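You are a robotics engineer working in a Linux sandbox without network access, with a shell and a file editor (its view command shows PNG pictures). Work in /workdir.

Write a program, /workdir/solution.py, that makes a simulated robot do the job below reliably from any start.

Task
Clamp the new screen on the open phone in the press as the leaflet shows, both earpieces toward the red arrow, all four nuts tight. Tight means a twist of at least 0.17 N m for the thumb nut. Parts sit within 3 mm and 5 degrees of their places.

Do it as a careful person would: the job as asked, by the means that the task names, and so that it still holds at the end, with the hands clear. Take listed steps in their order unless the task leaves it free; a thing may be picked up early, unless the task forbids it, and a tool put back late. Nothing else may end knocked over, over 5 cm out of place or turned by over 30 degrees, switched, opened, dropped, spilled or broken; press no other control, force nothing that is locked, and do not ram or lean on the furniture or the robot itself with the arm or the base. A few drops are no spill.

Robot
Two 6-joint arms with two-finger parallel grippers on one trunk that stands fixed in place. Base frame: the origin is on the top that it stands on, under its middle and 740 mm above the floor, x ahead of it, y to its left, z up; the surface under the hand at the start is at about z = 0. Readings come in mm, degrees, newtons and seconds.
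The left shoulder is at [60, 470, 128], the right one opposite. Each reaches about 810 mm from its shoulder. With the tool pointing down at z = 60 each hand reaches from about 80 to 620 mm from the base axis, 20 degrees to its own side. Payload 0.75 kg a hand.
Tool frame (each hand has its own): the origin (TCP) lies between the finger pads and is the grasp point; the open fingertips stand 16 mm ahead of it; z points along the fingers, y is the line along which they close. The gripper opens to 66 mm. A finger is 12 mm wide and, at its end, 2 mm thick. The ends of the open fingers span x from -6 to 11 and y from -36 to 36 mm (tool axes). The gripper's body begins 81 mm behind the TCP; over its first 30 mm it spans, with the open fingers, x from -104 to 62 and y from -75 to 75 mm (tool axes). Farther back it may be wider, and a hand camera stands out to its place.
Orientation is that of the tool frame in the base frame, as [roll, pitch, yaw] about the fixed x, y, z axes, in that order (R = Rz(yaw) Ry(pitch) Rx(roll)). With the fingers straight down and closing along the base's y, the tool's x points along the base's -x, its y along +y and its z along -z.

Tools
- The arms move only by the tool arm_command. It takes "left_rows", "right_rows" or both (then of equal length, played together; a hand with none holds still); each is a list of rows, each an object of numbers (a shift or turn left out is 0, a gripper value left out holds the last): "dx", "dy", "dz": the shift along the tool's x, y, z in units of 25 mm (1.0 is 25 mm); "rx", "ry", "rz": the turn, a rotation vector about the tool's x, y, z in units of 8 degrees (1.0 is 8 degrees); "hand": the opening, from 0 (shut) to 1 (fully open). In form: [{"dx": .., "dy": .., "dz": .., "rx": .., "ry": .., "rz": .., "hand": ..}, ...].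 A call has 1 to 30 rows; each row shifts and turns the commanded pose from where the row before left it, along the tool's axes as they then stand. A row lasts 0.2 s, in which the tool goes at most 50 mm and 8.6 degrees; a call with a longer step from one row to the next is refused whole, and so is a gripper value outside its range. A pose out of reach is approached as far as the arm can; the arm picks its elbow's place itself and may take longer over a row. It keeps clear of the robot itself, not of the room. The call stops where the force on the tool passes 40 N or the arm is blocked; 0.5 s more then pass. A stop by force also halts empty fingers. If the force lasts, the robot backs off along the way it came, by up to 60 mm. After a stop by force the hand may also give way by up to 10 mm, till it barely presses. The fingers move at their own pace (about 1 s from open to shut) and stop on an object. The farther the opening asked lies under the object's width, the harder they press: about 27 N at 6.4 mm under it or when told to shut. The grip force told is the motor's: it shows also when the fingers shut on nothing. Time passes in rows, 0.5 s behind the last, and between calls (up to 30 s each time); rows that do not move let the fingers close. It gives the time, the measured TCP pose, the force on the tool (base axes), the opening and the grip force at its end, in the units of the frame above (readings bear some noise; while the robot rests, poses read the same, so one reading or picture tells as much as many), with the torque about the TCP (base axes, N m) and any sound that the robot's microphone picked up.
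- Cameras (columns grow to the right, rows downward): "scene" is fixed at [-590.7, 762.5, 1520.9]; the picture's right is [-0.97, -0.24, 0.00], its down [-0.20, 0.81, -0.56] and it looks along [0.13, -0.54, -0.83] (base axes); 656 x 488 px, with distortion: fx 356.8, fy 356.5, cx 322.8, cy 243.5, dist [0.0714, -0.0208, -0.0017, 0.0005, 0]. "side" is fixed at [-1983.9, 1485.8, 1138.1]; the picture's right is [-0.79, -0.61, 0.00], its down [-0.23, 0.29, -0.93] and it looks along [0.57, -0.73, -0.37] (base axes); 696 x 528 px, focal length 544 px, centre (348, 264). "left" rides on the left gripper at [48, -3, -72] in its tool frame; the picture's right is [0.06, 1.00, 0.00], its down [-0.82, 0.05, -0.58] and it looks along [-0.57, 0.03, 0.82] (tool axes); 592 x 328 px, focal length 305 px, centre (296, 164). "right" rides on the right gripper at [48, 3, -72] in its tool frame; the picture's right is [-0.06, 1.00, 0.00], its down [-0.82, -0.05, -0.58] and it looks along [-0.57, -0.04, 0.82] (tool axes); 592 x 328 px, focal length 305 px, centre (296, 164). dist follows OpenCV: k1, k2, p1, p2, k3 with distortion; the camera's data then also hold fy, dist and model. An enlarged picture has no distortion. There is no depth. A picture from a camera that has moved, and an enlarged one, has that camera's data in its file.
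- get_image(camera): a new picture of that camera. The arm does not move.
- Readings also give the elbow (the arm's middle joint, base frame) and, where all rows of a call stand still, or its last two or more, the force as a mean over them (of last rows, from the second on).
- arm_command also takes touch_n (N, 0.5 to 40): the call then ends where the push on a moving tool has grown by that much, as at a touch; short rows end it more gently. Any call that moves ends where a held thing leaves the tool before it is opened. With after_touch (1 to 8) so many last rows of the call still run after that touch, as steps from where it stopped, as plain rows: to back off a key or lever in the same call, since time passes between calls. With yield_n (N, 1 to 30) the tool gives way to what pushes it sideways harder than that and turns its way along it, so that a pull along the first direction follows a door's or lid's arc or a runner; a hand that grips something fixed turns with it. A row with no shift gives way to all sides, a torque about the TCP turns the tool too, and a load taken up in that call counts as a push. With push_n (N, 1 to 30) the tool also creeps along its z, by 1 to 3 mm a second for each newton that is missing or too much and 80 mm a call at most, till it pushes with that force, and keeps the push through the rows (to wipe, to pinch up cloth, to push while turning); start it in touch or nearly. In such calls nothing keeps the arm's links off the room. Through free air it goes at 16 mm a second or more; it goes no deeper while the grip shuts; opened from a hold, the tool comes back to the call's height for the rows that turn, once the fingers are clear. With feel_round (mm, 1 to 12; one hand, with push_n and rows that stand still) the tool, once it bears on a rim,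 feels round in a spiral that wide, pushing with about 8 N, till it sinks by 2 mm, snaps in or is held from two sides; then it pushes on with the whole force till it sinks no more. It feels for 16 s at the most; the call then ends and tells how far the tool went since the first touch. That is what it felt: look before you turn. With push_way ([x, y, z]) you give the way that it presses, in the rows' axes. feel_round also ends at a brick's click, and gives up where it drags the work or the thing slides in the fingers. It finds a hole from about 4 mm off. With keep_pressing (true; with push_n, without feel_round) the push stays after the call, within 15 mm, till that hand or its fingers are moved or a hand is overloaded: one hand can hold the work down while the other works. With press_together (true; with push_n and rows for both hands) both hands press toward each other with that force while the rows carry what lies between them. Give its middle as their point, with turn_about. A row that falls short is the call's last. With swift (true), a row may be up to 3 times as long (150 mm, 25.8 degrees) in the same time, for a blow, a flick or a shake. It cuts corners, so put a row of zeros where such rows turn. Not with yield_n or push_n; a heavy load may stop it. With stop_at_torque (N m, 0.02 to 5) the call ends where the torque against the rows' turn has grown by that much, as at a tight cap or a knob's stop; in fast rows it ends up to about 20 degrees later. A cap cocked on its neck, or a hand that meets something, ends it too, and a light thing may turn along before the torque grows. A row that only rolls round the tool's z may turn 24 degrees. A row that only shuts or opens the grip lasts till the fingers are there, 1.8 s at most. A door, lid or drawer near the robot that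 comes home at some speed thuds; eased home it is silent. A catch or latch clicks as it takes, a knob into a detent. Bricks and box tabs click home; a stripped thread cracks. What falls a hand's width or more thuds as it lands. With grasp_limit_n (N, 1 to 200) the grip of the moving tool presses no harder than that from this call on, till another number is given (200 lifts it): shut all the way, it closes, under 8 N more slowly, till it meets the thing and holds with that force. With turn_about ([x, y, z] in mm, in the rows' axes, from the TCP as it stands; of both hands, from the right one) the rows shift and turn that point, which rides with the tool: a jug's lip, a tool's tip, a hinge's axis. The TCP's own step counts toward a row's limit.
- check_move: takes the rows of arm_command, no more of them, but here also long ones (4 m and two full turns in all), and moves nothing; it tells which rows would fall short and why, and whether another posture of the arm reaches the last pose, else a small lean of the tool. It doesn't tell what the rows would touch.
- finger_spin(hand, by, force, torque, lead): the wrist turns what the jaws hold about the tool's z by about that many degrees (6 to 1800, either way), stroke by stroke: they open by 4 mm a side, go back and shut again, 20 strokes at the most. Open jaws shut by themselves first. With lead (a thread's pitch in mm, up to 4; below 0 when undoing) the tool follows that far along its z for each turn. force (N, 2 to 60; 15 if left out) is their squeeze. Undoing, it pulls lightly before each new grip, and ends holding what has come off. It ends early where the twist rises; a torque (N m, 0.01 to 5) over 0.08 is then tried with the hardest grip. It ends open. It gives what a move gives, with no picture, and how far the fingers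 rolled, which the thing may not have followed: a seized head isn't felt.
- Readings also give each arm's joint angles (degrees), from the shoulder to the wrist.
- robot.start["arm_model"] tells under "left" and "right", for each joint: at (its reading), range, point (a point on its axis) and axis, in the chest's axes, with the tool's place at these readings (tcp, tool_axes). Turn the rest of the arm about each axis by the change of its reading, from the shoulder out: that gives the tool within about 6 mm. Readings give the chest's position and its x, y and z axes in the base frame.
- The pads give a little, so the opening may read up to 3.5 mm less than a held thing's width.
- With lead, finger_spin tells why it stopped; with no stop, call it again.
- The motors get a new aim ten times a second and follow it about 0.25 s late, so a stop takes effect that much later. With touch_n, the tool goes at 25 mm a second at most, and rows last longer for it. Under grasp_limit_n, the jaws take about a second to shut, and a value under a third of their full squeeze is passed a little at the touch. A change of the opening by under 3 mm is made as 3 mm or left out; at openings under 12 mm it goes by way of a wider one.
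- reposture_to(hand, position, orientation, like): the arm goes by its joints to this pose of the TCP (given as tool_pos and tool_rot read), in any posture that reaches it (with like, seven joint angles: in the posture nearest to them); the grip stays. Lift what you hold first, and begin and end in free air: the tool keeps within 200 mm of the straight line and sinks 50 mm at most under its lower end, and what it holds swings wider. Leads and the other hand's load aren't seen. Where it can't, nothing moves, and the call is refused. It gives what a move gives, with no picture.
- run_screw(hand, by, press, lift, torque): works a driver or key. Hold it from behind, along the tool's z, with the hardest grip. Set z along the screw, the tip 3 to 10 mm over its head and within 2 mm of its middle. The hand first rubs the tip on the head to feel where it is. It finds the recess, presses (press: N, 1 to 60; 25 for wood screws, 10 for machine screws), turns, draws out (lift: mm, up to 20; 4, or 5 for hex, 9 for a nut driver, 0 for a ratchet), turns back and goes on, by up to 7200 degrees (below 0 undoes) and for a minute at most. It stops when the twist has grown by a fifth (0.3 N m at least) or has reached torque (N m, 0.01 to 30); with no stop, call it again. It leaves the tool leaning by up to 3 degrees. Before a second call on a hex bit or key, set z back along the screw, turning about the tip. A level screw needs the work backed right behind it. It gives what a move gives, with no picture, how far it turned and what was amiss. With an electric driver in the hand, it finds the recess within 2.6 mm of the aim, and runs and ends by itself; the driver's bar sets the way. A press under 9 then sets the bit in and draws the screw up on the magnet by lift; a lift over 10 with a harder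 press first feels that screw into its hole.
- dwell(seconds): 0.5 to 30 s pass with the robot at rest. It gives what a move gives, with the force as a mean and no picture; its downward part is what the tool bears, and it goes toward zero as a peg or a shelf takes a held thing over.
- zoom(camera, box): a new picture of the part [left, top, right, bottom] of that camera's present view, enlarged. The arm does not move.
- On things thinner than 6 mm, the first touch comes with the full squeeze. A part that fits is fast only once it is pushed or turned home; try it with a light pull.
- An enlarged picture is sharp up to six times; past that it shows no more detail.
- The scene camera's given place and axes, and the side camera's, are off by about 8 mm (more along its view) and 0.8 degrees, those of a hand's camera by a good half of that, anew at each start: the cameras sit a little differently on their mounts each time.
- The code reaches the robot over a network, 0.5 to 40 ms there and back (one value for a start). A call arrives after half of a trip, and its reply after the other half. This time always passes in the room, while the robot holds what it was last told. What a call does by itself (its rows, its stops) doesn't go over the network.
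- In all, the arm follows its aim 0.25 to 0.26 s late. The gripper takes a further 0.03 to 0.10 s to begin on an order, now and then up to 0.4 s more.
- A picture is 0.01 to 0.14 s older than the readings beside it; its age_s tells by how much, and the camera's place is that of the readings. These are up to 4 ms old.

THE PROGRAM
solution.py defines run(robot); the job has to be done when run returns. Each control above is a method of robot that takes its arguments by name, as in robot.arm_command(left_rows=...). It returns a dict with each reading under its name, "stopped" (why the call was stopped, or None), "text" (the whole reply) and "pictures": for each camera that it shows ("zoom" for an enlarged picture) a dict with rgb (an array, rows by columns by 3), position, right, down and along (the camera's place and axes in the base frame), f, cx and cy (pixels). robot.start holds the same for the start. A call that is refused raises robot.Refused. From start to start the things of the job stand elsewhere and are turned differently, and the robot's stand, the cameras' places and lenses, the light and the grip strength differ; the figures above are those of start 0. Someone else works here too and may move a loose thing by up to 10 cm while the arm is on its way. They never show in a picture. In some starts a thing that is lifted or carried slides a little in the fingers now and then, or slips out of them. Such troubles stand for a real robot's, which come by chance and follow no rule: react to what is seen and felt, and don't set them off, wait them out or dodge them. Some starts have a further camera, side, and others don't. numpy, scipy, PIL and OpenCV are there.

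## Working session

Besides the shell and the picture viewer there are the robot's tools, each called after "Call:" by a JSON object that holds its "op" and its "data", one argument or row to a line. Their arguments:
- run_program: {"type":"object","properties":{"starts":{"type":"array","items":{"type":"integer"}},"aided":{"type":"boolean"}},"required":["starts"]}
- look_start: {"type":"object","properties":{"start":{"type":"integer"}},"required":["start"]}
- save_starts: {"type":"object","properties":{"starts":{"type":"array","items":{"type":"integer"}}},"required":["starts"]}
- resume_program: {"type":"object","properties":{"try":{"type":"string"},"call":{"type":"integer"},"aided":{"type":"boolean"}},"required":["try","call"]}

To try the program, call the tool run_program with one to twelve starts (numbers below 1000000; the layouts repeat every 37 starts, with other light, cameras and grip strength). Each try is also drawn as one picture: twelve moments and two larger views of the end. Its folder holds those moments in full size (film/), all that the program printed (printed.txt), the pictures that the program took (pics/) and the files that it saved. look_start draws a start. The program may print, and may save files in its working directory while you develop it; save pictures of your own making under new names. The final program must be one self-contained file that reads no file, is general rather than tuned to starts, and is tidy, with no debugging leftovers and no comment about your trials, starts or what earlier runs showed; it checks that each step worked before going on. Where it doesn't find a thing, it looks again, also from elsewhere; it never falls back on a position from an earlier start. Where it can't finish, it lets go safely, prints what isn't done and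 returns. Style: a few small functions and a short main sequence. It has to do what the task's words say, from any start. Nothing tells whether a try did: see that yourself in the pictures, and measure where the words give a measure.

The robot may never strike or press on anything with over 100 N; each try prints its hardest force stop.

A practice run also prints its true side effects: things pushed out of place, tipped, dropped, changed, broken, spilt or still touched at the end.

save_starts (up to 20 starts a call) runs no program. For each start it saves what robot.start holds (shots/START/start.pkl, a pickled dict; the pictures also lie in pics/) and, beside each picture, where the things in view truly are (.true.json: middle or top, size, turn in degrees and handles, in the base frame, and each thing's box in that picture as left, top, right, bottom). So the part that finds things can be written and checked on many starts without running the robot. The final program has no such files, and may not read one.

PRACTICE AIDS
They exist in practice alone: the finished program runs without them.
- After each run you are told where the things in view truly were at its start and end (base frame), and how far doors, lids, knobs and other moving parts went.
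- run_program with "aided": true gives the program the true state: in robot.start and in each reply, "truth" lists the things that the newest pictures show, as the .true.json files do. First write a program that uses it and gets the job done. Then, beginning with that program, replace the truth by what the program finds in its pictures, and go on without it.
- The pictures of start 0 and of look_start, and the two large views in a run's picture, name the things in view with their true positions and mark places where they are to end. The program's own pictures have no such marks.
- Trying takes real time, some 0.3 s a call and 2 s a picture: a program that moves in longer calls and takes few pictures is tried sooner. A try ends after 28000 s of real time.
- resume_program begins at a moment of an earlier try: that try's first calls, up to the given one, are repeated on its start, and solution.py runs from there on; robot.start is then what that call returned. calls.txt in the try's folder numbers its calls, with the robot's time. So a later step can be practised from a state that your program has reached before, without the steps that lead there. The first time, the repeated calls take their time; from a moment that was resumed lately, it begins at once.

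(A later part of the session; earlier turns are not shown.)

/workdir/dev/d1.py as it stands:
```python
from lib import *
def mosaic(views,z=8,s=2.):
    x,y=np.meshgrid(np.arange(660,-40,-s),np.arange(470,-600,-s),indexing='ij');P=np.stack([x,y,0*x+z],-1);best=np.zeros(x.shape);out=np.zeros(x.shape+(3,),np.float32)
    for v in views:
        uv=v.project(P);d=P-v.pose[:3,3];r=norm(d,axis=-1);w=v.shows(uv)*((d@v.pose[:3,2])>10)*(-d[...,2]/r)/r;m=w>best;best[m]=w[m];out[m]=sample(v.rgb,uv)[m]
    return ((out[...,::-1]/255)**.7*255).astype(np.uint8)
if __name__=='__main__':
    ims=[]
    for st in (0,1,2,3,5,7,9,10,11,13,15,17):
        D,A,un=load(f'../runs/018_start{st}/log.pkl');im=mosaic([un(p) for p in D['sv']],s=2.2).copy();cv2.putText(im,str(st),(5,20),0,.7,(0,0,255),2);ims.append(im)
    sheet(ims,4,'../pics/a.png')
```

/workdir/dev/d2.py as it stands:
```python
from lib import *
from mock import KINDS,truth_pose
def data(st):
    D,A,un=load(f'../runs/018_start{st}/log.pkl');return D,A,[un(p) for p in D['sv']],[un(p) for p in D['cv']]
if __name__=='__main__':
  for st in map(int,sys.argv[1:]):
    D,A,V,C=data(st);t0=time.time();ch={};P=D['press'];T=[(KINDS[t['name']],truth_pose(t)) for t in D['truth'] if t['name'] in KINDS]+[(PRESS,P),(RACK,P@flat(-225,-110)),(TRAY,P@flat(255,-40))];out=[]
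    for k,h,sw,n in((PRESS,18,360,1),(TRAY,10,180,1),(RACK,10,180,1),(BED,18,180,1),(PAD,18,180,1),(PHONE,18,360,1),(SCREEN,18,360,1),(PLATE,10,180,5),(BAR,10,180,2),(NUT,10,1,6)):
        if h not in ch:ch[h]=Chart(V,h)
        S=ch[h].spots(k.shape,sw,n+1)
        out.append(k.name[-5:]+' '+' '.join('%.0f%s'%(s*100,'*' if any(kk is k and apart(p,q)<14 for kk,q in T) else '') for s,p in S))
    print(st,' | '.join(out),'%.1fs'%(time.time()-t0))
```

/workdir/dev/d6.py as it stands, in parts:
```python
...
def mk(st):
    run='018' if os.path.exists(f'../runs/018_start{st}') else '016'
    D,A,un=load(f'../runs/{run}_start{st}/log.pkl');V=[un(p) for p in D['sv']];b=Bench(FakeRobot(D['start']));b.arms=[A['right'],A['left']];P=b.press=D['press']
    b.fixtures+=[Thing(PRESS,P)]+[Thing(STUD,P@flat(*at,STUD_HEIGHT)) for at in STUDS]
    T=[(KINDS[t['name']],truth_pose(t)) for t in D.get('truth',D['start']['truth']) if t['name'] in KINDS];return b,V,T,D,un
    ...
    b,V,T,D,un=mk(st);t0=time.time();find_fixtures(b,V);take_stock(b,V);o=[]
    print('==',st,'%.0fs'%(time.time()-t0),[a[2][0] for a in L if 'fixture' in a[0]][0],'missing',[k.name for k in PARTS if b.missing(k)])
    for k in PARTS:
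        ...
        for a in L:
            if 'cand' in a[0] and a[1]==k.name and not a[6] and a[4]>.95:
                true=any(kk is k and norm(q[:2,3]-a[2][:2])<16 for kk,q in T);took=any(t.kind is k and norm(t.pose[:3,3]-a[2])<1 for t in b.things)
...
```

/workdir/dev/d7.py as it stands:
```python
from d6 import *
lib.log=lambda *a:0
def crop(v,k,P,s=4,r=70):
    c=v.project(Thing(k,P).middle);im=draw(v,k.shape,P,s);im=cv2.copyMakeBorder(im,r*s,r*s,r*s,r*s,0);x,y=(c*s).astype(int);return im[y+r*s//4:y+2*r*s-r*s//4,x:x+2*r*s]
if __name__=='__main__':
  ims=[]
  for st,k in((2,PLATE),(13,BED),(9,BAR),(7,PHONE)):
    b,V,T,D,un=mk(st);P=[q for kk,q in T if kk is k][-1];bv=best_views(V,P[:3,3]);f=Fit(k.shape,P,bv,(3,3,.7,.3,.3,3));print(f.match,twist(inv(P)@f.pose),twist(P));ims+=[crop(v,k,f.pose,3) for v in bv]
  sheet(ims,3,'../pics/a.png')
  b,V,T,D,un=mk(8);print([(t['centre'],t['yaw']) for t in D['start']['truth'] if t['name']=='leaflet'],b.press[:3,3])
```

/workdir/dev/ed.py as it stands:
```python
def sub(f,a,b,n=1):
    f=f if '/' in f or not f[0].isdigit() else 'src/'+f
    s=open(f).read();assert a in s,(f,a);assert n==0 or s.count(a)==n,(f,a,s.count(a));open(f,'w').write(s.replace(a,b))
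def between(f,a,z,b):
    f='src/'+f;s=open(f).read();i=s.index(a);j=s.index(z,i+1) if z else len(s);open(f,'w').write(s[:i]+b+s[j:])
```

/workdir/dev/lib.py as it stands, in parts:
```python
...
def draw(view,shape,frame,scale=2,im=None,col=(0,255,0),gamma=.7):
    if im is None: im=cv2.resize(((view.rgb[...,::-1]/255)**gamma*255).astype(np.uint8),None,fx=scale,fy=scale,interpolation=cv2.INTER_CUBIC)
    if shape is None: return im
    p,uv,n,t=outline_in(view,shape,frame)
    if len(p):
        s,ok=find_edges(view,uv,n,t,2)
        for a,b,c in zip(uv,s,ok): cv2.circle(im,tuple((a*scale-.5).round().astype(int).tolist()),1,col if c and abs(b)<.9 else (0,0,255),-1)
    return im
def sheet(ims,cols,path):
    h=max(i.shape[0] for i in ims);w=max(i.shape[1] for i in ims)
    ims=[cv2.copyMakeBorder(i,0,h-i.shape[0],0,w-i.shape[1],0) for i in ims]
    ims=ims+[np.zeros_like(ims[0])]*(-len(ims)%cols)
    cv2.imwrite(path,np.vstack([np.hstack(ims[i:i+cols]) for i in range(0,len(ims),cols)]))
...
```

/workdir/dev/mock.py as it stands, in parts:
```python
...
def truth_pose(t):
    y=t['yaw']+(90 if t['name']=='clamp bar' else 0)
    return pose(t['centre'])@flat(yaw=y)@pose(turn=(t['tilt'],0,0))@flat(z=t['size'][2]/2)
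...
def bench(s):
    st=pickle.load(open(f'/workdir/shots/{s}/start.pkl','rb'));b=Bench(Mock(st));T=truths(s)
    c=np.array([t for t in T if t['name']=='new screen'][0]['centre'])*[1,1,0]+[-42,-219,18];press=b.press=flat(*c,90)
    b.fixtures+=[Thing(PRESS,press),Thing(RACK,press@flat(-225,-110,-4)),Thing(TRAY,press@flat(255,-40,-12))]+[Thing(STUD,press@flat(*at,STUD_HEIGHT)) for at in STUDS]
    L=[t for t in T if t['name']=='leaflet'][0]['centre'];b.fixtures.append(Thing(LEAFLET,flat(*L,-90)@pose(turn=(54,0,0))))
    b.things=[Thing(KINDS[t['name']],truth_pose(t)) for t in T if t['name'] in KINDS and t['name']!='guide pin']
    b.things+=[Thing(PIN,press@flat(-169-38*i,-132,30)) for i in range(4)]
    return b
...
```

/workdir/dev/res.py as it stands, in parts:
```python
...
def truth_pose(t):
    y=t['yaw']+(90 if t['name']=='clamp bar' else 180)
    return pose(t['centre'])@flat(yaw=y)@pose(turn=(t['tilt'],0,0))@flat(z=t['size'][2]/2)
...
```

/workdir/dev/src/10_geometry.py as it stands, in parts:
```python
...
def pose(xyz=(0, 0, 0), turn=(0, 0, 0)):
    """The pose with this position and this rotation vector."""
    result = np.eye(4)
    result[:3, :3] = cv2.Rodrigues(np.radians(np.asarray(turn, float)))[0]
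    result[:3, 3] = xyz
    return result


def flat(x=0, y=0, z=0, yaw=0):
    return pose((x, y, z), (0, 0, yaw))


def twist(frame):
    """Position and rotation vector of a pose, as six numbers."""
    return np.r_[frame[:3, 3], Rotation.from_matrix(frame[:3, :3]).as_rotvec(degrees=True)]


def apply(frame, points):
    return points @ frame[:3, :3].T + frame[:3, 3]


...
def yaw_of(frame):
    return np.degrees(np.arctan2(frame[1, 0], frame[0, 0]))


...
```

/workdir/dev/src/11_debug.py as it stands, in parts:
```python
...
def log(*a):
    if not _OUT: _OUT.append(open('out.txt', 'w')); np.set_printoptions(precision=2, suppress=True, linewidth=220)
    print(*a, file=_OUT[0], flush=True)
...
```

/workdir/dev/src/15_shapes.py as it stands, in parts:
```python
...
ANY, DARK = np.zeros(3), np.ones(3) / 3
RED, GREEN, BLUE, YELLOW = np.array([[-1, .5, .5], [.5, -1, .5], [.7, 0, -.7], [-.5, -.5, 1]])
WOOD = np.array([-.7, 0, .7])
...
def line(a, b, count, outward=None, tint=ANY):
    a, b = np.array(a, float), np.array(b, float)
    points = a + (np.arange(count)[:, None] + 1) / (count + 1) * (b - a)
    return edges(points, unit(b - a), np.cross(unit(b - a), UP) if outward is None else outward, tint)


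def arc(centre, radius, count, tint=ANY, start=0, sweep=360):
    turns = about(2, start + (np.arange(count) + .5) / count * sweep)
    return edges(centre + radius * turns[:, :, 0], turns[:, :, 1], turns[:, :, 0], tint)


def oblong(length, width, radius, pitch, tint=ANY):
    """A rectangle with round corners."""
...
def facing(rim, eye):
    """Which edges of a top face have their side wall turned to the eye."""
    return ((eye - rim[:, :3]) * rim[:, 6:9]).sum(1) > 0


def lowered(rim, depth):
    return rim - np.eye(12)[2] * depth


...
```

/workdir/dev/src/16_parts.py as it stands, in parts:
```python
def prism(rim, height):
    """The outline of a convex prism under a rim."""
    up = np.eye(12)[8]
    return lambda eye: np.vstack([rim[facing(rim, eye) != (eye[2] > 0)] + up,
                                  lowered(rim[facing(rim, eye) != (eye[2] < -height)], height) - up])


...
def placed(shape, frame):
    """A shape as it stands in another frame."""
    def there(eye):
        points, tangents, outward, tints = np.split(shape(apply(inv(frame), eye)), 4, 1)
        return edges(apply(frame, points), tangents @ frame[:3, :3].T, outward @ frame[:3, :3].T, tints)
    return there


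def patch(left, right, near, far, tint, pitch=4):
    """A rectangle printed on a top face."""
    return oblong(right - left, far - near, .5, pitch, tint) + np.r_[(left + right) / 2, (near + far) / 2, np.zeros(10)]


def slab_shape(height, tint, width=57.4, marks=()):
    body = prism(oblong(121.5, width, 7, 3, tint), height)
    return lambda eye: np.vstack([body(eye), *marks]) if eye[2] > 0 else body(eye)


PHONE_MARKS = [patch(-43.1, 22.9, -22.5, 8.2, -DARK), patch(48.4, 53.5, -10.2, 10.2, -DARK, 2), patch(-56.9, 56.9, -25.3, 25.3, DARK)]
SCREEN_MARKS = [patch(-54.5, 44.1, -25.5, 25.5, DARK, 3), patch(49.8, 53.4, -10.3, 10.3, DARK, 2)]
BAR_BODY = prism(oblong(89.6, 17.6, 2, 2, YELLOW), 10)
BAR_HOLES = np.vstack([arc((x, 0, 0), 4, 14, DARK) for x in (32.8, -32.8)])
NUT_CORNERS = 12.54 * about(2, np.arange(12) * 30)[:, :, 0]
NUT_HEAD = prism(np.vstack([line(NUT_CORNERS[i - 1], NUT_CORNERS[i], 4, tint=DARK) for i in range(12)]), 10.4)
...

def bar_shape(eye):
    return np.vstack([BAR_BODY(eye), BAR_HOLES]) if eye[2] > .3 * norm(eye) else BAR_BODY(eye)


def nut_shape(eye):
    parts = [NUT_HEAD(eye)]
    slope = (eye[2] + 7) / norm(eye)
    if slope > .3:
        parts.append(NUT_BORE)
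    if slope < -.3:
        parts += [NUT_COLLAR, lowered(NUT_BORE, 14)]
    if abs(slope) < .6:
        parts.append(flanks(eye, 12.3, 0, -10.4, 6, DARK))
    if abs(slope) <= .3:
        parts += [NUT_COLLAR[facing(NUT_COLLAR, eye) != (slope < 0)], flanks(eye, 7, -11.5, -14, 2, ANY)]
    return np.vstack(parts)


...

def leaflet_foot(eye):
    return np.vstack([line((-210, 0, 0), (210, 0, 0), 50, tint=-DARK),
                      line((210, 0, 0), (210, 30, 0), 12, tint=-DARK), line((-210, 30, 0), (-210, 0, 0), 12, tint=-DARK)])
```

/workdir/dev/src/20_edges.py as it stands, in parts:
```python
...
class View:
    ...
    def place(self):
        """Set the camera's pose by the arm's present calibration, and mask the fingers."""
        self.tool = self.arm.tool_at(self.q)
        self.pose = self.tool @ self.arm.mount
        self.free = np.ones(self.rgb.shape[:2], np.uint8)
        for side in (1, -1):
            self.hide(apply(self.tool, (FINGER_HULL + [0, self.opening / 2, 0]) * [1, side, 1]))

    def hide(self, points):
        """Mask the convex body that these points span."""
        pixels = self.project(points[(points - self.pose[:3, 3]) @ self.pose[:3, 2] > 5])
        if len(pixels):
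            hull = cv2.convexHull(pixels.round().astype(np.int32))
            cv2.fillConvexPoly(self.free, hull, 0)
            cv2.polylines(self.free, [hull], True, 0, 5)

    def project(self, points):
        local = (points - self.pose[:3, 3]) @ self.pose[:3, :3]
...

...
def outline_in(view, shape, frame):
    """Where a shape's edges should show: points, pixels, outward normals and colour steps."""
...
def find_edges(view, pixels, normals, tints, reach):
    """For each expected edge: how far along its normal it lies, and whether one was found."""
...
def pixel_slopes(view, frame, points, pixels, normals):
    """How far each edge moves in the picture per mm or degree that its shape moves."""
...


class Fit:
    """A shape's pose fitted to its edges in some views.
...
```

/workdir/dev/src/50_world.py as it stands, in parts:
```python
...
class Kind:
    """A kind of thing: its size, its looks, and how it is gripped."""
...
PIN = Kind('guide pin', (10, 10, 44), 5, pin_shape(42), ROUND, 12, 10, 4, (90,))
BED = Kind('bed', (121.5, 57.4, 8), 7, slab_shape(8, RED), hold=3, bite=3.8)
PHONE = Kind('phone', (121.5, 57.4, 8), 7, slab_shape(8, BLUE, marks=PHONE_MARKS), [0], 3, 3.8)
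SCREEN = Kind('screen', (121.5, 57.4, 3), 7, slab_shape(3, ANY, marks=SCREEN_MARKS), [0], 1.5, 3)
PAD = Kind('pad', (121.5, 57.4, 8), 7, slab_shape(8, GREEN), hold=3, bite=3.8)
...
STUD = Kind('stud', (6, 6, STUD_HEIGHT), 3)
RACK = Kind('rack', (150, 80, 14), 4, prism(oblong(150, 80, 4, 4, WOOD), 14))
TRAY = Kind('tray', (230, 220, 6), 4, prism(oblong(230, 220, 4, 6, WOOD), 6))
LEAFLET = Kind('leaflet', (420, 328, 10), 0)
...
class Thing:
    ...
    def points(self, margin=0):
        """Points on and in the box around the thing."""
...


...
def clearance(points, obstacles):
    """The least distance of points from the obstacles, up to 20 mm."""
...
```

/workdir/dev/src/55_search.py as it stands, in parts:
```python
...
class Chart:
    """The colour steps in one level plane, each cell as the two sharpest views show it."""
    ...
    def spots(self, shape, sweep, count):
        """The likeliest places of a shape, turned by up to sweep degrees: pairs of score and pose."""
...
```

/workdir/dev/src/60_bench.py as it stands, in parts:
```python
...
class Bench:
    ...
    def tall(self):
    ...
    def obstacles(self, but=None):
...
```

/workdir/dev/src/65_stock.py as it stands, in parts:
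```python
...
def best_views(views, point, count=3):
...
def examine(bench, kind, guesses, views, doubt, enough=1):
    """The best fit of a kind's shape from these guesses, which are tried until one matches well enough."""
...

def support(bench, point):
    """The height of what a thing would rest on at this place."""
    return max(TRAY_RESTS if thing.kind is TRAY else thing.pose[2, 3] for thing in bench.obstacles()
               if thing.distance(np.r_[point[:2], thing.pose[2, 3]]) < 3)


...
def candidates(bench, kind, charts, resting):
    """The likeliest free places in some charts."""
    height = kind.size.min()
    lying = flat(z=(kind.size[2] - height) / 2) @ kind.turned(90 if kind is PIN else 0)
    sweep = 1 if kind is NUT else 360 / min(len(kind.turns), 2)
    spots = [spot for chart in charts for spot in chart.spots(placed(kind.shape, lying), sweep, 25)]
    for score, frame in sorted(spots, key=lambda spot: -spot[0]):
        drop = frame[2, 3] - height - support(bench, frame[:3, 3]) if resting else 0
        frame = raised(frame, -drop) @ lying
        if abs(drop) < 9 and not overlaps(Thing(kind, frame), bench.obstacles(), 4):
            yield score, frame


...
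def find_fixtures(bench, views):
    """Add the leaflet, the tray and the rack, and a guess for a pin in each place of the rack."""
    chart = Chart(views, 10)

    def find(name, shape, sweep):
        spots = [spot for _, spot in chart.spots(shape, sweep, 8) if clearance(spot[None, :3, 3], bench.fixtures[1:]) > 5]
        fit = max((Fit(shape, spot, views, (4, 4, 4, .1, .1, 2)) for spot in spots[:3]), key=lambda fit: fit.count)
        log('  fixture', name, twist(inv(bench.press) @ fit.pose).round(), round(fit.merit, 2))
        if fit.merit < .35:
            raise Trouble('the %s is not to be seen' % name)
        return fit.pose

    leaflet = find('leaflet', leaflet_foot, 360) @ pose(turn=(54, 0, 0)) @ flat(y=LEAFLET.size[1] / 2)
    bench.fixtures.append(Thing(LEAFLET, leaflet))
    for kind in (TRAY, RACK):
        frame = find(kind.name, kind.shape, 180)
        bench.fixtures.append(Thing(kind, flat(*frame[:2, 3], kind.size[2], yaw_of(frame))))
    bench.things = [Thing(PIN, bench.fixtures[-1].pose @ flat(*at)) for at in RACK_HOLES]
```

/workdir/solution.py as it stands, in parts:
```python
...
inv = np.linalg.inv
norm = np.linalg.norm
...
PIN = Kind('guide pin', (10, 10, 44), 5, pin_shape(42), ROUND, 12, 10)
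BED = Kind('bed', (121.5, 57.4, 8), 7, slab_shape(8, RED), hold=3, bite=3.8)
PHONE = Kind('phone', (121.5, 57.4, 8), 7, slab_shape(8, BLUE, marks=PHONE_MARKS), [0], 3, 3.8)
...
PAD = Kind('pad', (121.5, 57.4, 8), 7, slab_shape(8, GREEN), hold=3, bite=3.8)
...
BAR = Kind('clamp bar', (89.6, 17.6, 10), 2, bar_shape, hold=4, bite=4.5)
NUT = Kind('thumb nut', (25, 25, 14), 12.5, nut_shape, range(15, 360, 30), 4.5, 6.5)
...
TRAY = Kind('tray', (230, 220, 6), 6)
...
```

View /workdir/pics/a.png

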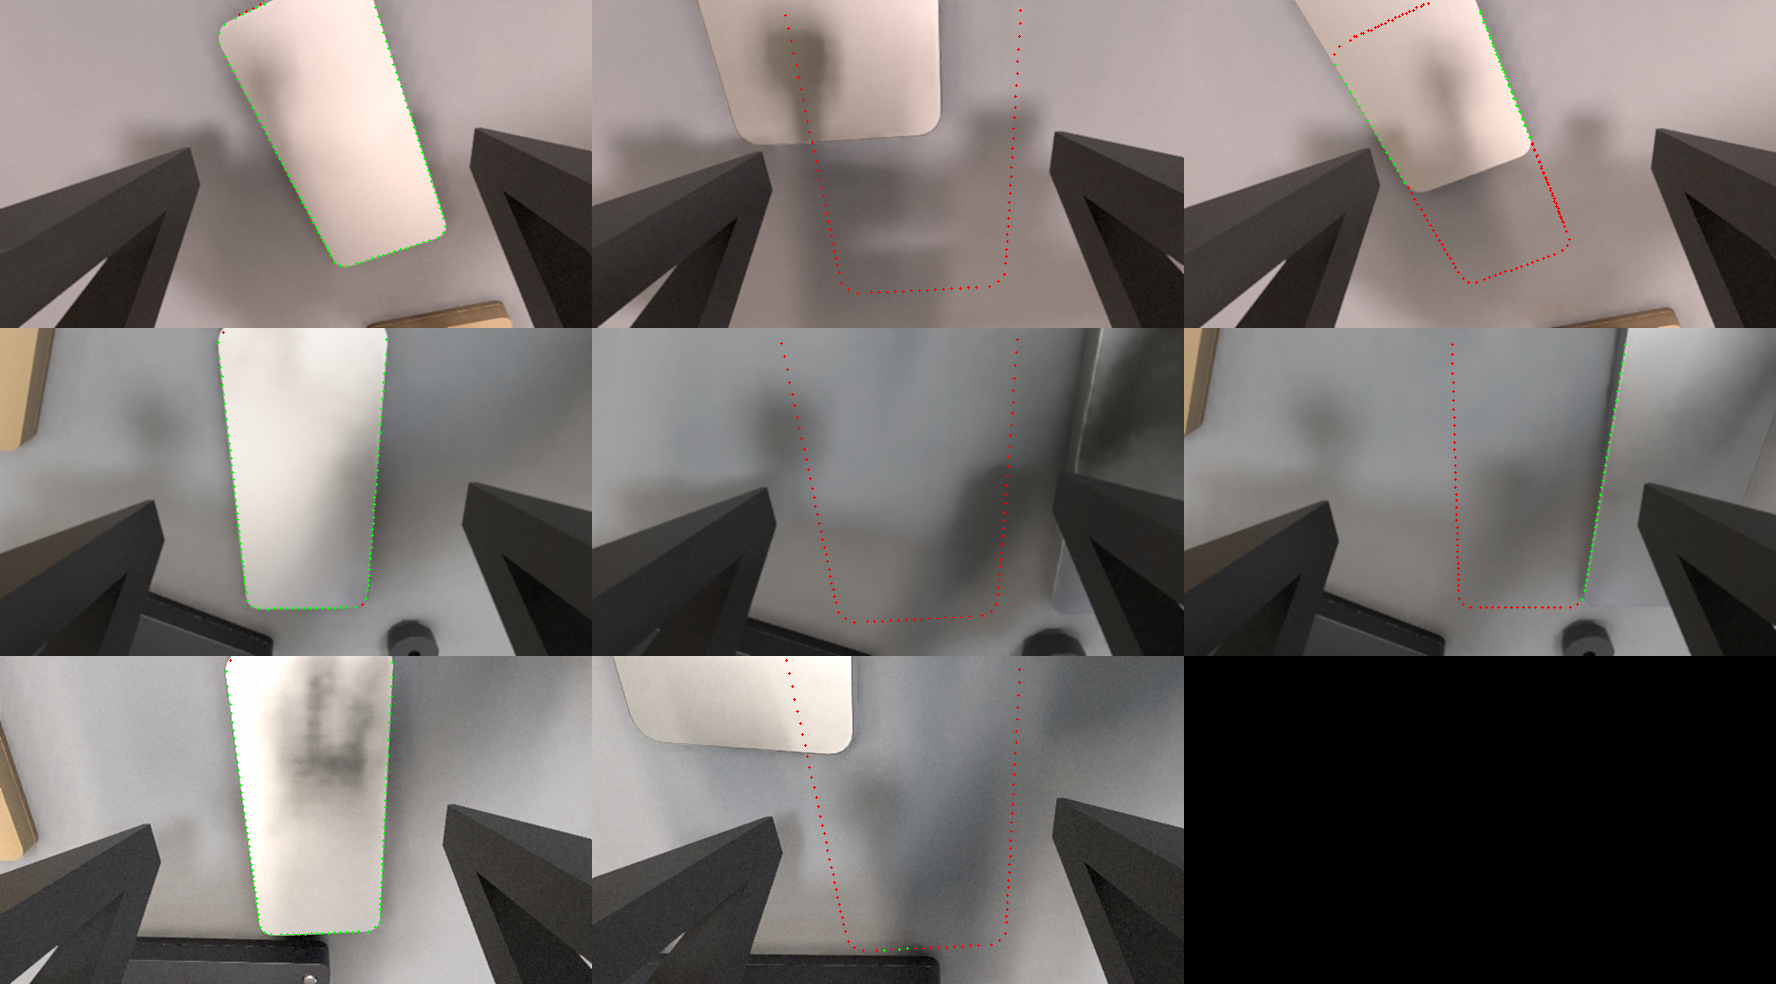

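```bash
cd /workdir/dev; cat > d9.py <<'E'
from d7 import *
def models(k):
    RIM=oblong(89.6,17.6,2,2,YELLOW) if k is BAR else oblong(121.5,57.4,7,3,{BED:RED,PAD:GREEN,PHONE:BLUE}[k]);M={BAR:[BAR_HOLES],PHONE:PHONE_MARKS}.get(k,[])
    top=lambda eye:np.vstack([RIM+np.eye(12)[8]*(~facing(RIM,eye))[:,None],*M])
    return k.shape,top,lambda eye:np.vstack([top(eye),lowered(RIM[facing(RIM,eye)],k.size[2])-np.eye(12)[8]])
R={}
for st in (0,1,3,5,9,10,11,15,17):
    b,V,T,D,un=mk(st)
    for k in(BED,PAD,PHONE,BAR):
      for P in [q for kk,q in T if kk is k]:
        bv=best_views(V,P[:3,3]);R.setdefault(k.name,[]).append([max(Fit(sh,P@flat(yaw=y),bv,(3,3,.7,.3,.3,3)).match for y in(0,180)) for sh in models(k)])
for k,r in R.items():print(k,np.mean(r,0),np.min(r,0))
R={}
for st in (18,6,4,8,12,14,16,19):
    b,V,T,D,un=mk(st)
    for d in D['data']:
        k=[k for k in(BED,PAD,PHONE,BAR) if k.name==d[1]]
        if k and d[0]=='refit':
            vs=[un(p) for p in d[5]];bl=[Thing(Kind(n,s,r),p) for n,s,r,p in d[6]]
            for v in vs:v.blockers=bl
            F=[Fit(sh,d[2],vs,d[4]) for sh in models(k[0])];R.setdefault((d[1],d[4][2]),[]).append([f.match for f in F]+[norm(f.pose[:3,3]-F[0].pose[:3,3]) for f in F[1:]])
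for k,r in R.items():print(k,len(r),np.median(r,0),np.min(r,0)[:3],np.max(r,0)[3:])
E
python d9.py
```

```text
bed [0.68 0.89 0.69] [0.65 0.7  0.64]
pad [0.77 0.97 0.8 ] [0.66 0.93 0.72]
phone [0.77 0.9  0.8 ] [0.68 0.81 0.7 ]
clamp bar [0.75 0.89 0.77] [0.53 0.7  0.66]
('bed', 3) 8 [0.99 0.99 0.99 0.   0.  ] [0.95 0.95 0.95] [0.56 0.55]
('bed', 1.5) 8 [0.97 0.97 0.97 0.   0.  ] [0.87 0.89 0.88] [0.55 0.57]
('bed', 2) 8 [1. 1. 1. 0. 0.] [0.32 0.32 0.32] [0. 0.]
('phone', 3) 8 [0.72 0.74 0.73 0.   0.  ] [0.69 0.69 0.69] [0.26 0.12]
('phone', 1.5) 8 [0.68 0.68 0.68 0.   0.  ] [0.57 0.57 0.57] [0.06 0.05]
('phone', 2) 8 [0.61 0.61 0.61 0.   0.  ] [0.57 0.57 0.57] [0. 0.]
('pad', 3) 8 [1.   1.   0.99 0.17 0.17] [0.96 1.   0.93] [0.66 0.62]
('pad', 1.5) 8 [0.96 0.96 0.96 0.1  0.1 ] [0.77 0.79 0.71] [0.56 0.54]
('pad', 2) 8 [1. 1. 1. 0. 0.] [0.99 0.99 0.99] [0. 0.]
('clamp bar', 3) 12 [0.91 0.97 0.92 0.26 0.45] [0. 0. 0.] [3.89 3.06]
('clamp bar', 1.5) 11 [0.88 0.88 0.88 0.16 0.05] [0.5  0.58 0.62] [2.82 2.72]
('clamp bar', 2) 10 [0.88 0.88 0.88 0.   0.  ] [0.02 0.02 0.02] [0. 0.]
```

```bash
cd /workdir/dev; python - <<'E'
from ed import *
between('16_parts.py','def slab_shape','PHONE_MARKS =','''def face(*parts):
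    """A shape that looks the same from everywhere above it."""
    rows = np.vstack(parts)
    return lambda eye: rows


def slab_shape(tint, width=57.4, marks=()):
    return face(oblong(121.5, width, 7, 3, tint), *marks)


''')
between('16_parts.py','BAR_BODY =','NUT_CORNERS =','''BAR_TOP = face(oblong(89.6, 17.6, 2, 2, YELLOW), *[arc((x, 0, 0), 4, 14, DARK) for x in (32.8, -32.8)])
BAR_SIDE = placed(face(oblong(87, 10, .5, 2, YELLOW)), pose((0, 8.8, -5), (-90, 0, 0)))
''')
between('16_parts.py','def bar_shape','def nut_shape','''def bar_shape(eye):
    return (BAR_TOP if 2 * eye[2] > abs(eye[1]) else placed(BAR_SIDE, flat(yaw=180 * (eye[1] < 0))))(eye)


''')
between('16_parts.py','\n\ndef leaflet_foot',None,'''

LEAFLET_FOOT = face(line((-210, 0, 0), (210, 0, 0), 50, tint=-DARK),
                    line((210, 0, 0), (210, 30, 0), 12, tint=-DARK), line((-210, 30, 0), (-210, 0, 0), 12, tint=-DARK))
''')
sub('65_stock.py','leaflet_foot','LEAFLET_FOOT')
for a,b in(('slab_shape(8, ','slab_shape('),('slab_shape(3, ','slab_shape(')):sub('50_world.py',a,b,0)
sub('70_handling.py','slab_shape(8, ','slab_shape(')
sub('50_world.py','prism(oblong(150, 80, 4, 4, WOOD), 14)','face(oblong(150, 80, 4, 4, WOOD))')
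sub('50_world.py','prism(oblong(230, 220, 4, 6, WOOD), 6)','face(oblong(230, 220, 4, 6, WOOD))')
sub('./mock.py',"if t['name']=='clamp bar' else 0","if t['name']=='clamp bar' else 180")
E
cat > d10.py <<'E'
from d7 import *
ims=[]
for st in (6,12):
    b,V,T,D,un=mk(st)
    for d in D['data']:
        if d[1]=='open phone' and d[0]=='refit':
            vs=[un(p) for p in d[5]];bl=[Thing(Kind(n,s,r),p) for n,s,r,p in d[6]]
            for v in vs:v.blockers=bl
            f=Fit(PHONE.shape,d[2],vs,d[4]);print(f.match,Fit(PHONE.shape,d[2]@flat(yaw=180),vs,d[4]).match);ims.append(draw(vs[-1],PHONE.shape,f.pose,1))
b,V,T,D,un=mk(8);ch=Chart(V,10)
for s,p in ch.spots(LEAFLET_FOOT,360,4):
    f=Fit(LEAFLET_FOOT,p,V,(4,4,4,.1,.1,2));print(s,twist(p),f.match,f.count)
from d1 import mosaic
ims.append(mosaic(V,s=2.2))
sheet(ims,3,'../pics/a.png')
E
python d10.py
```

```text
0.8554571 [543.75 -53.75  10.     0.     0.   -89.5 ] 0.6882352941176471 117.0
0.68408793 [-33.75 198.75  10.     0.     0.   -89.5 ] 0.7622377622377622 109.0
0.6776543 [ -33.75 -213.75   10.      0.      0.    -89.5 ] 0.7579617834394905 119.0
0.67171973 [ -33.75 -201.25   10.     -0.     -0.    -90.86] 0.7784431137724551 130.0
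```

View /workdir/pics/a.png

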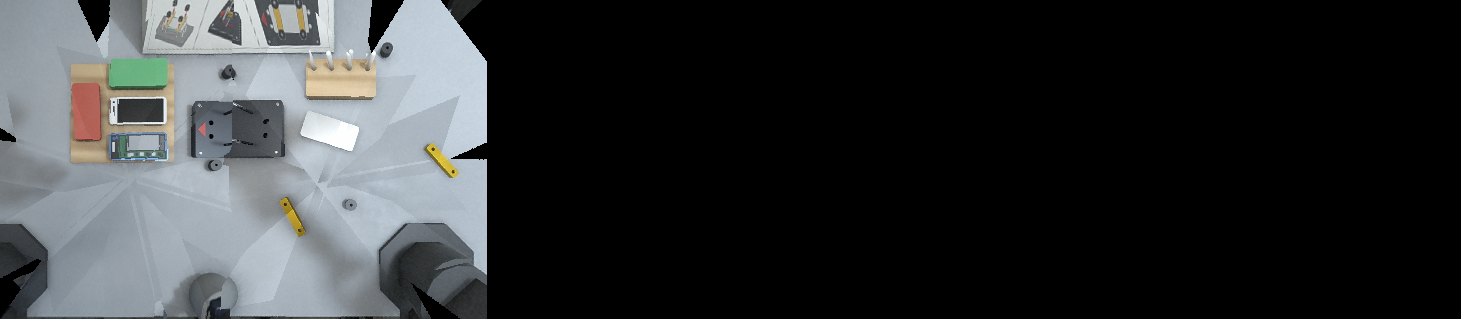

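```bash
cd /workdir/dev; sed -i "s/'open phone'/'phone'/; /^b,V,T,D,un=mk(8)/,/^ims.append(mosaic/d" d10.py; python d10.py; cat > d11.py <<'E'
from d7 import *
for n in(50,24,16):
  o=[]
  for st in range(20):
    b,V,T,D,un=mk(st);ch=Chart(V,10);sh=face(line((-210, 0, 0), (210, 0, 0), n, tint=-DARK),line((210, 0, 0), (210, 30, 0), 12, tint=-DARK), line((-210, 30, 0), (-210, 0, 0), 12, tint=-DARK))
    S=ch.spots(sh,360,8);g=[abs(apply(inv(b.press),p[:3,3])[1]+168)<20 and abs(yaw_of(p)+90)<4 for s,p in S];o.append('%.0f/%.0f'%(100*max([s for (s,p),x in zip(S,g) if x]+[0]),100*max([s for (s,p),x in zip(S,g) if not x]+[0])))
  print(n,*o)
E
python d11.py
```

```text
0.7024793388429752 0.4315352697095436
0.677570093457944 0.4168564920273349
0.5977653631284916 0.42021276595744683
0.726890756302521 0.4634146341463415
0.6495327102803738 0.4365256124721604
0.6685082872928176 0.39896373056994816
50 86/62 82/72 82/68 77/68 82/70 84/63 83/64 80/70 86/68 84/72 88/64 86/62 81/64 81/71 79/67 78/68 82/68 78/71 79/69 83/66
24 86/67 82/69 82/64 74/63 79/65 84/64 83/59 82/66 85/65 84/67 87/69 86/68 80/66 80/67 78/61 79/60 81/64 74/64 77/64 85/64
16 86/70 82/68 82/62 73/64 78/67 84/69 83/65 83/65 85/65 83/71 87/68 86/72 80/70 79/64 77/59 80/64 80/70 72/61 75/60 83/68
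```

View /workdir/pics/a.png

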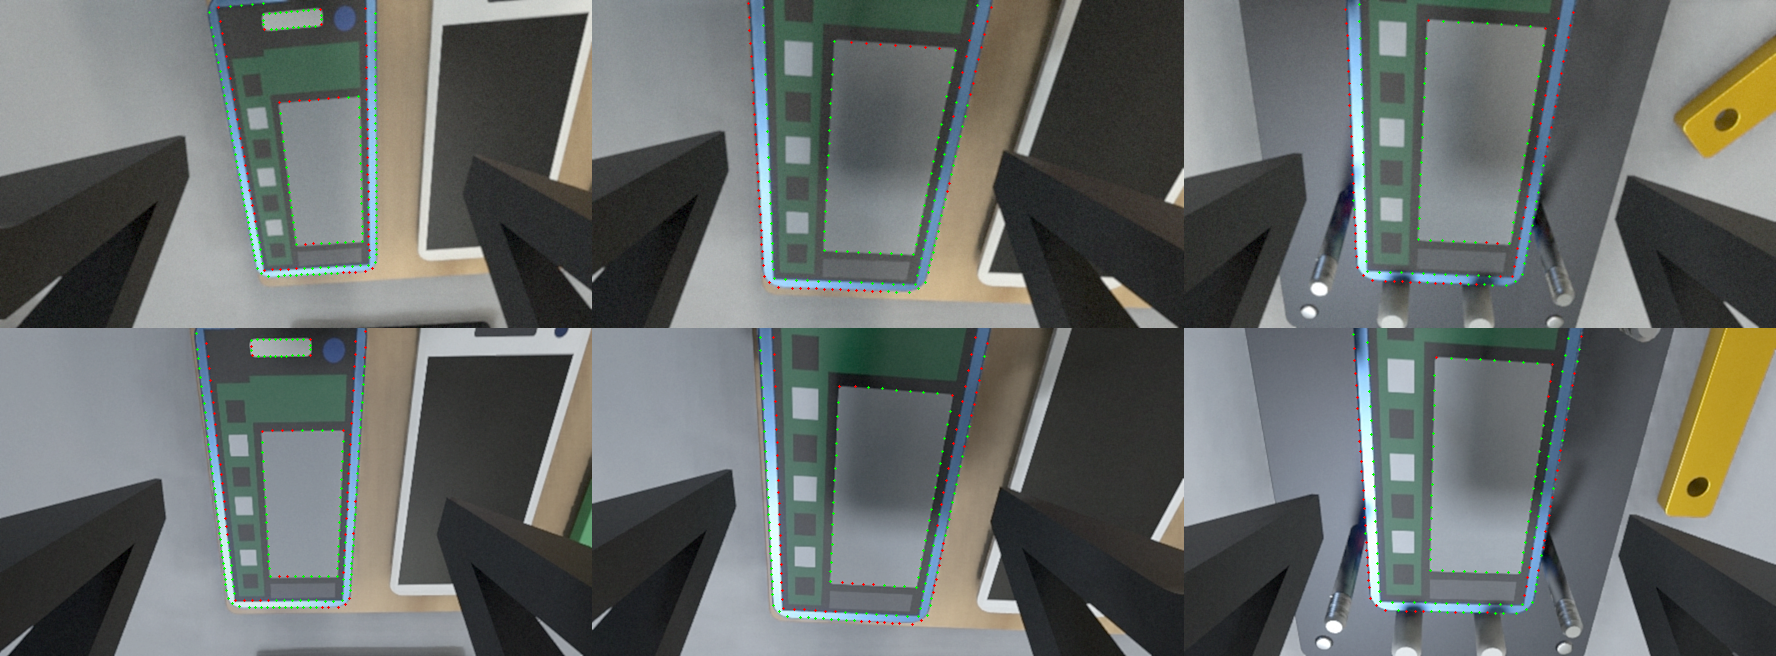

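```bash
cd /workdir/dev; cat > d12.py <<'E'
from d7 import *
cases=[]
for st in (18,6,4,8,12,14,16,19):
    b,V,T,D,un=mk(st)
    for d in D['data']:
        if d[1]=='phone':
            vs=[un(p) for p in d[5]];bl=[Thing(Kind(n,s,r),p) for n,s,r,p in d[6]]
            for v in vs:v.blockers=bl
            if d[0]=='refit' or len(cases)%3==0:cases.append([vs,d[3]])
def shape(x):
    return face(oblong(121.5+x[0],57.4+x[1],7,3,BLUE),lowered(patch(-43.1+x[2],22.9+x[3],-22.5+x[4],8.2+x[5],-DARK),x[6]),lowered(patch(48.4+x[7],53.5+x[8],-10.2,10.2,-DARK,2),x[6]),lowered(patch(-56.9-x[9],56.9+x[9],-25.3-x[10],25.3+x[10],DARK),x[11]))
x=np.zeros(12)
for it in range(4):
    A=np.diag([1/.5**2]*12)*.1;B=np.zeros(12);M=[]
    for c in cases:
        vs,P=c;f=Fit(shape(x),P,vs,(1,1,1,1,1,1),(3,2),search=False);c[1]=P=f.pose;M.append(f.match);J=[];R=[]
        for v in vs:
            base=shape(x)(0)[:,:3];p,uv,n,t=outline_in(v,shape(x),P);idx=[np.argmin(norm(base-q,axis=1)) for q in p];s,ok=find_edges(v,uv,n,t,3)
            Jx=np.array([((v.project(apply(P,shape(x+e*.001)(0)[idx,:3]))-uv)*n).sum(1)*1000 if len(shape(x+e*.001)(0))==len(base) else 0*s for e in np.eye(12)]).T;w=ok/(1+(s/1.2)**2)
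            J.append(np.c_[Jx,pixel_slopes(v,P,p,uv,n)]*w[:,None]);R.append(s*w)
        J=np.vstack(J);R=np.concatenate(R);H=J.T@J+np.diag([0]*12+[1.]*6);g=J.T@R;K=H[:12,12:]@inv(H[12:,12:]);A+=H[:12,:12]-K@H[12:,:12];B+=g[:12]-K@g[12:]
    print(len(M),np.mean(M),np.min(M),x);A[1,1]+=1e6;x=x+np.linalg.solve(A,B)
E
python d12.py
```

```text
24 0.6750074670797869 0.5747126436781609 [0. 0. 0. 0. 0. 0. 0. 0. 0. 0. 0. 0.]
24 0.8321633934836022 0.7458563535911602 [ 0.01 -0.   -0.3  -0.05  0.03  0.04 -0.16  0.11  0.21  0.26  0.2  -0.23]
24 0.9028561628233825 0.7975308641975308 [ 0.11 -0.   -0.46 -0.01  0.    0.09 -0.14  0.23  0.35  0.44  0.34 -0.21]
24 0.9197733922159553 0.8123456790123457 [ 0.24 -0.   -0.52  0.03 -0.04  0.11 -0.19  0.31  0.44  0.53  0.42 -0.22]
```

```bash
cd /workdir/dev; python - <<'E'
from ed import *
between('16_parts.py','PHONE_MARKS =','SCREEN_MARKS =','''PHONE_MARKS = [lowered(mark, -.2) for mark in (patch(-43.6, 22.9, -22.5, 8.3, -DARK), patch(48.7, 53.9, -10.2, 10.2, -DARK, 2),
                                               patch(-57.4, 57.4, -25.7, 25.7, DARK))]
''')
sub('16_parts.py','(210, 0, 0), 50,','(210, 0, 0), 28,')
sub('65_stock.py','''def support(bench, point):
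    """The height of what a thing would rest on at this place."""
    return max(TRAY_RESTS if thing.kind is TRAY else thing.pose[2, 3] for thing in bench.obstacles()
''','''def support(things, point):
    """The height of the topmost of these things at a place."""
    return max(TRAY_RESTS if thing.kind is TRAY else thing.pose[2, 3] for thing in things
''')
sub('65_stock.py','support(bench, frame[:3, 3])','support(bench.obstacles() if kind is NUT else bench.fixtures, frame[:3, 3])')
between('65_stock.py','        spots = [spot for _, spot','        log(','''        spot = next(spot for _, spot in chart.spots(shape, sweep, 20) if clearance(spot[None, :3, 3], bench.fixtures[1:]) > 5)
        fit = Fit(shape, spot, views, (4, 4, 4, .1, .1, 2))
''')
sub('./d6.py',"[a[2][0] for a in L if 'fixture' in a[0]][0]","[(int(a[2][0]),float(a[3])) for a in L if 'fixture' in a[0]]")
sub('./d6.py',"a[4]>.95","a[4]>1.05")
E
(python d6.py 0 1 2 3 5 7 4 6 8 12 > /tmp/o1 &  python d6.py 9 10 11 13 15 17 14 16 18 19 > /tmp/o2; wait; cat /tmp/o1 /tmp/o2 )
```

```text
== 0 26s [(0, 0.72), (255, 0.64), (-225, 0.83)] missing []
   bed 85+86* |hone 83+91* 59+59x |reen 90+98* |pad 86+94* | bar 79+83* 87+71* |late 87+96* 59+59x 71+44x | nut 80+96* 84+91* 80+91* 75+39*
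== 1 22s [(12, 0.63), (256, 0.72), (-225, 0.91)] missing []
   bed 84+95* |hone 84+93* |reen 93+98* |pad 69+94* | bar 84+97* 78+70* |late 85+92* 61+62x 60+55x | nut 84+87* 78+87* 74+90*(z24,l0) 70+79*
== 2 24s [(0, 0.76), (255, 0.63), (-225, 0.89)] missing []
   bed 78+62* 56+50x |hone 88+90* |reen 90+85* |pad 80+93* | bar 93+98* 80+98* |late 83+95* 61+54x 66+44x 62+47x | nut 87+97* 87+91* 81+95*(z23,l0) 80+88*
== 3 22s [(21, 0.72), (255, 0.68), (-225, 0.85)] missing []
   bed 82+95* |hone 88+90* |reen 92+98* |pad 82+95* | bar 92+97* 89+84* |late 88+94* | nut 89+94*(z21,l0) 83+95* 83+87* 78+84*
== 5 22s [(0, 0.64), (256, 0.59), (-225, 0.88)] missing []
   bed 86+86* |hone 81+79* |reen 90+88* |pad 86+92* | bar 92+97* 92+95* |late 73+79* 60+52x 61+49x | nut 84+87* 72+93* 70+80* 72+48*
== 7 33s [(-75, 0.77), (255, 0.7), (-225, 0.88)] missing []
    pin 55+83* 55+80* 55+59* 79+58(z19,l90) 78+53x 75+51x 81+41x |bed 81+70* |hone 55+51(z34,l7) |reen 93+98* |pad 80+91* | bar 91+97* 92+94* 56+64x 57+62x |late 86+98* 76+61x 70+53x 57+59x | nut 83+95* 81+95* 78+92* 76+87*(z28,l0)
== 4 20s [(12, 0.63), (255, 0.65), (-225, 0.86)] missing []
   bed 84+96* |hone 87+94* 60+58x |reen 91+99* |pad 85+93* | bar 93+98* 91+86* |late 88+97* 58+52x 57+50x | nut 84+97* 83+96* 79+94* 69+82* 65+44x
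== 6 21s [(-1, 0.66), (255, 0.61), (-226, 0.89)] missing []
   bed 85+89* |hone 86+89* 58+50x |reen 86+98* |pad 85+88* | bar 90+93* 85+96* |late 90+97* 61+54x 61+52x | nut 82+88* 78+91* 78+87* 69+87*
== 8 20s [(-1, 0.6), (255, 0.61), (-226, 0.88)] missing []
   bed 85+83* |hone 89+97* |reen 91+89* |pad 80+69* | bar 91+98* 91+95* |late 84+98* 59+52x 61+48x 60+48x | nut 83+92 72+95* 77+80 71+79* 65+48x
== 12 17s [(0, 0.69), (256, 0.62), (-225, 0.92)] missing []
   bed 85+87* |hone 84+86* 61+55x |reen 91+98* 61+48x |pad 85+88* | bar 87+85* 83+61* |late 79+85* 60+48x 60+46x | nut 82+95 81+94* 77+97* 77+88
== 9 27s [(-25, 0.73), (255, 0.64), (-225, 0.91)] missing []
   bed 85+91* |hone 84+86* 58+56x |reen 89+99* |pad 85+94* | bar 91+95* 82+89* |late 69+83* 60+51x | nut 85+96* 82+89* 81+88*(z24,l0) 81+88* 55+56x
== 10 24s [(0, 0.8), (255, 0.58), (-225, 0.87)] missing []
   bed 87+84* |hone 86+94* 60+52x |reen 91+99* |pad 85+96* | bar 90+89* 90+72* |late 91+96* 62+51x 63+49x | nut 83+97* 83+96* 83+93*(z21,l0) 78+90* 65+47x
== 11 23s [(0, 0.69), (255, 0.69), (-225, 0.87)] missing []
   bed 86+68* |hone 87+92* 62+61x |reen 90+99* |pad 86+95* | bar 91+98* 93+95* |late 88+97* 60+60x 60+50x | nut 83+93* 79+96* 84+90* 78+89*
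== 13 23s [(-21, 0.73), (255, 0.66), (-225, 0.88)] missing []
   bed 85+92* |hone 84+96* |reen 92+98* |pad 79+97* | bar 92+99* 92+91* |late 75+83* 61+47x | nut 82+93* 80+94* 65+91*(z23,l0) 81+65*
== 15 23s [(1, 0.7), (255, 0.47), (-224, 0.88)] missing []
   bed 86+84* |hone 78+91* |reen 90+99* |pad 86+96* | bar 92+80* 86+68* |late 71+91* | nut 85+92* 72+93* 76+89* 76+88*
== 17 21s [(3, 0.62), (255, 0.71), (-225, 0.95)] missing []
   bed 84+88* |hone 81+86* 58+57x |reen 91+99* |pad 86+91* | bar 90+96* 90+88* |late 68+70* | nut 81+96* 82+92* 81+92* 70+79*
== 14 20s [(7, 0.55), (256, 0.55), (-225, 0.88)] missing []
   bed 85+86* |hone 79+80* 60+61x |reen 89+98* |pad 85+97* | bar 91+91* 77+71* |late 83+90* | nut 86+97(z21,l0) 78+85 71+89(z23,l0) 65+88*
== 16 21s [(32, 0.68), (255, 0.53), (-225, 0.91)] missing []
   bed 85+83* |hone 82+88* 61+58x |reen 90+99* |pad 86+92* | bar 91+97* 77+73* 56+52x |late 75+89* | nut 84+96* 73+97* 81+87* 70+83*
== 18 21s [(-5, 0.6), (255, 0.53), (-226, 0.9)] missing []
   bed 82+93* |hone 83+89* 56+58x |reen 90+98* |pad 85+89* | bar 85+99* 87+80* |late 84+86* | nut 85+96* 82+92* 70+90* 77+76*
== 19 22s [(-11, 0.73), (255, 0.77), (-225, 0.89)] missing []
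   bed 87+80* 55+57x |hone 89+93* 61+47x |reen 92+98* |pad 75+93* | bar 88+98* 91+86* |late 91+98* 61+62x 61+55x 60+55x | nut 87+96 87+95 87+94 57+74
```

```bash
cd /workdir/dev; cat > d13.py <<'E'
from d7 import *
b,V,T,D,un=mk(7);find_fixtures(b,V);pins=list(b.things);print([(t['name'],t['centre'],t['yaw'],t['tilt']) for t in D['truth'] if t['name'] in('open phone','guide pin','press bed')])
for view, thing in itertools.product(V, b.tall()): view.hide(thing.points())
ims=[]
for t in pins:
    bv=best_views(V,t.middle);f=examine(b,PIN,[t.pose],bv,(2,2,1,.5,.5,3));print(t.pose[:3,3],len(bv),f and (f.match,f.count))
    if f.merit<.7 and t.pose[0,3]>490:
        for v in bv:v.rgb=v.rgb*(.6+.4*v.free[...,None]);ims.append(crop(v,PIN,f.pose,3))
P=[q for kk,q in T if kk is PHONE][0];ch=Chart(V,21);print([(s,twist(p)) for s,p in ch.spots(PHONE.shape,360,3)])
bv=best_views(V,P[:3,3]);f=examine(b,PHONE,[P],bv,(3,3,.7,.3,.3,3));print(f.merit,twist(f.pose));ims+=[crop(v,PHONE,f.pose,3) for v in bv]
sheet(ims,3,'../pics/a.png')
E
python d13.py
```

```text
[('press bed', [380.0, 379.0, 17.0], 4.0, 7), ('open phone', [330.0, 264.0, 18.0], -90.0, 0), ('guide pin', [498.0, -124.0, 26.0], 90.0, 0), ('guide pin', [498.0, -162.0, 26.0], 90.0, 0), ('guide pin', [498.0, -200.0, 26.0], 90.0, 0), ('guide pin', [498.0, -238.0, 26.0], 90.0, 0)]
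[ 456.11 -129.36   48.  ] 2 (0, 0)
[ 455.44 -167.36   48.  ] 3 (np.float64(0.22988505747126436), np.float64(20.0))
[ 454.78 -205.35   48.  ] 3 (np.float64(0.29333333333333333), np.float64(22.0))
[ 454.11 -243.34   48.  ] 2 (np.float64(0.13636363636363635), np.float64(6.0))Traceback (most recent call last):
  File "/workdir/dev/d13.py", line 6, in <module>
    bv=best_views(V,t.middle);f=examine(b,PIN,[t.pose],bv,(2,2,1,.5,.5,3));print(t.pose[:3,3],len(bv),f and (f.match,f.count))
                                ~~~~~~~^^^^^^^^^^^^^^^^^^^^^^^^^^^^^^^^^^^
  File "/workdir/dev/src/65_stock.py", line 33, in examine
    fit = Fit(kind.shape, guess, views, doubt)
  File "/workdir/dev/src/20_edges.py", line 105, in __init__
    rows = np.vstack([self.equations(view, reach) for view in views])
    return _nx.concatenate(arrs, 0, dtype=dtype, casting=casting)
           ~~~~~~~~~~~~~~~^^^^^^^^^^^^^^^^^^^^^^^^^^^^^^^^^^^^^^^
ValueError: need at least one array to concatenate
```

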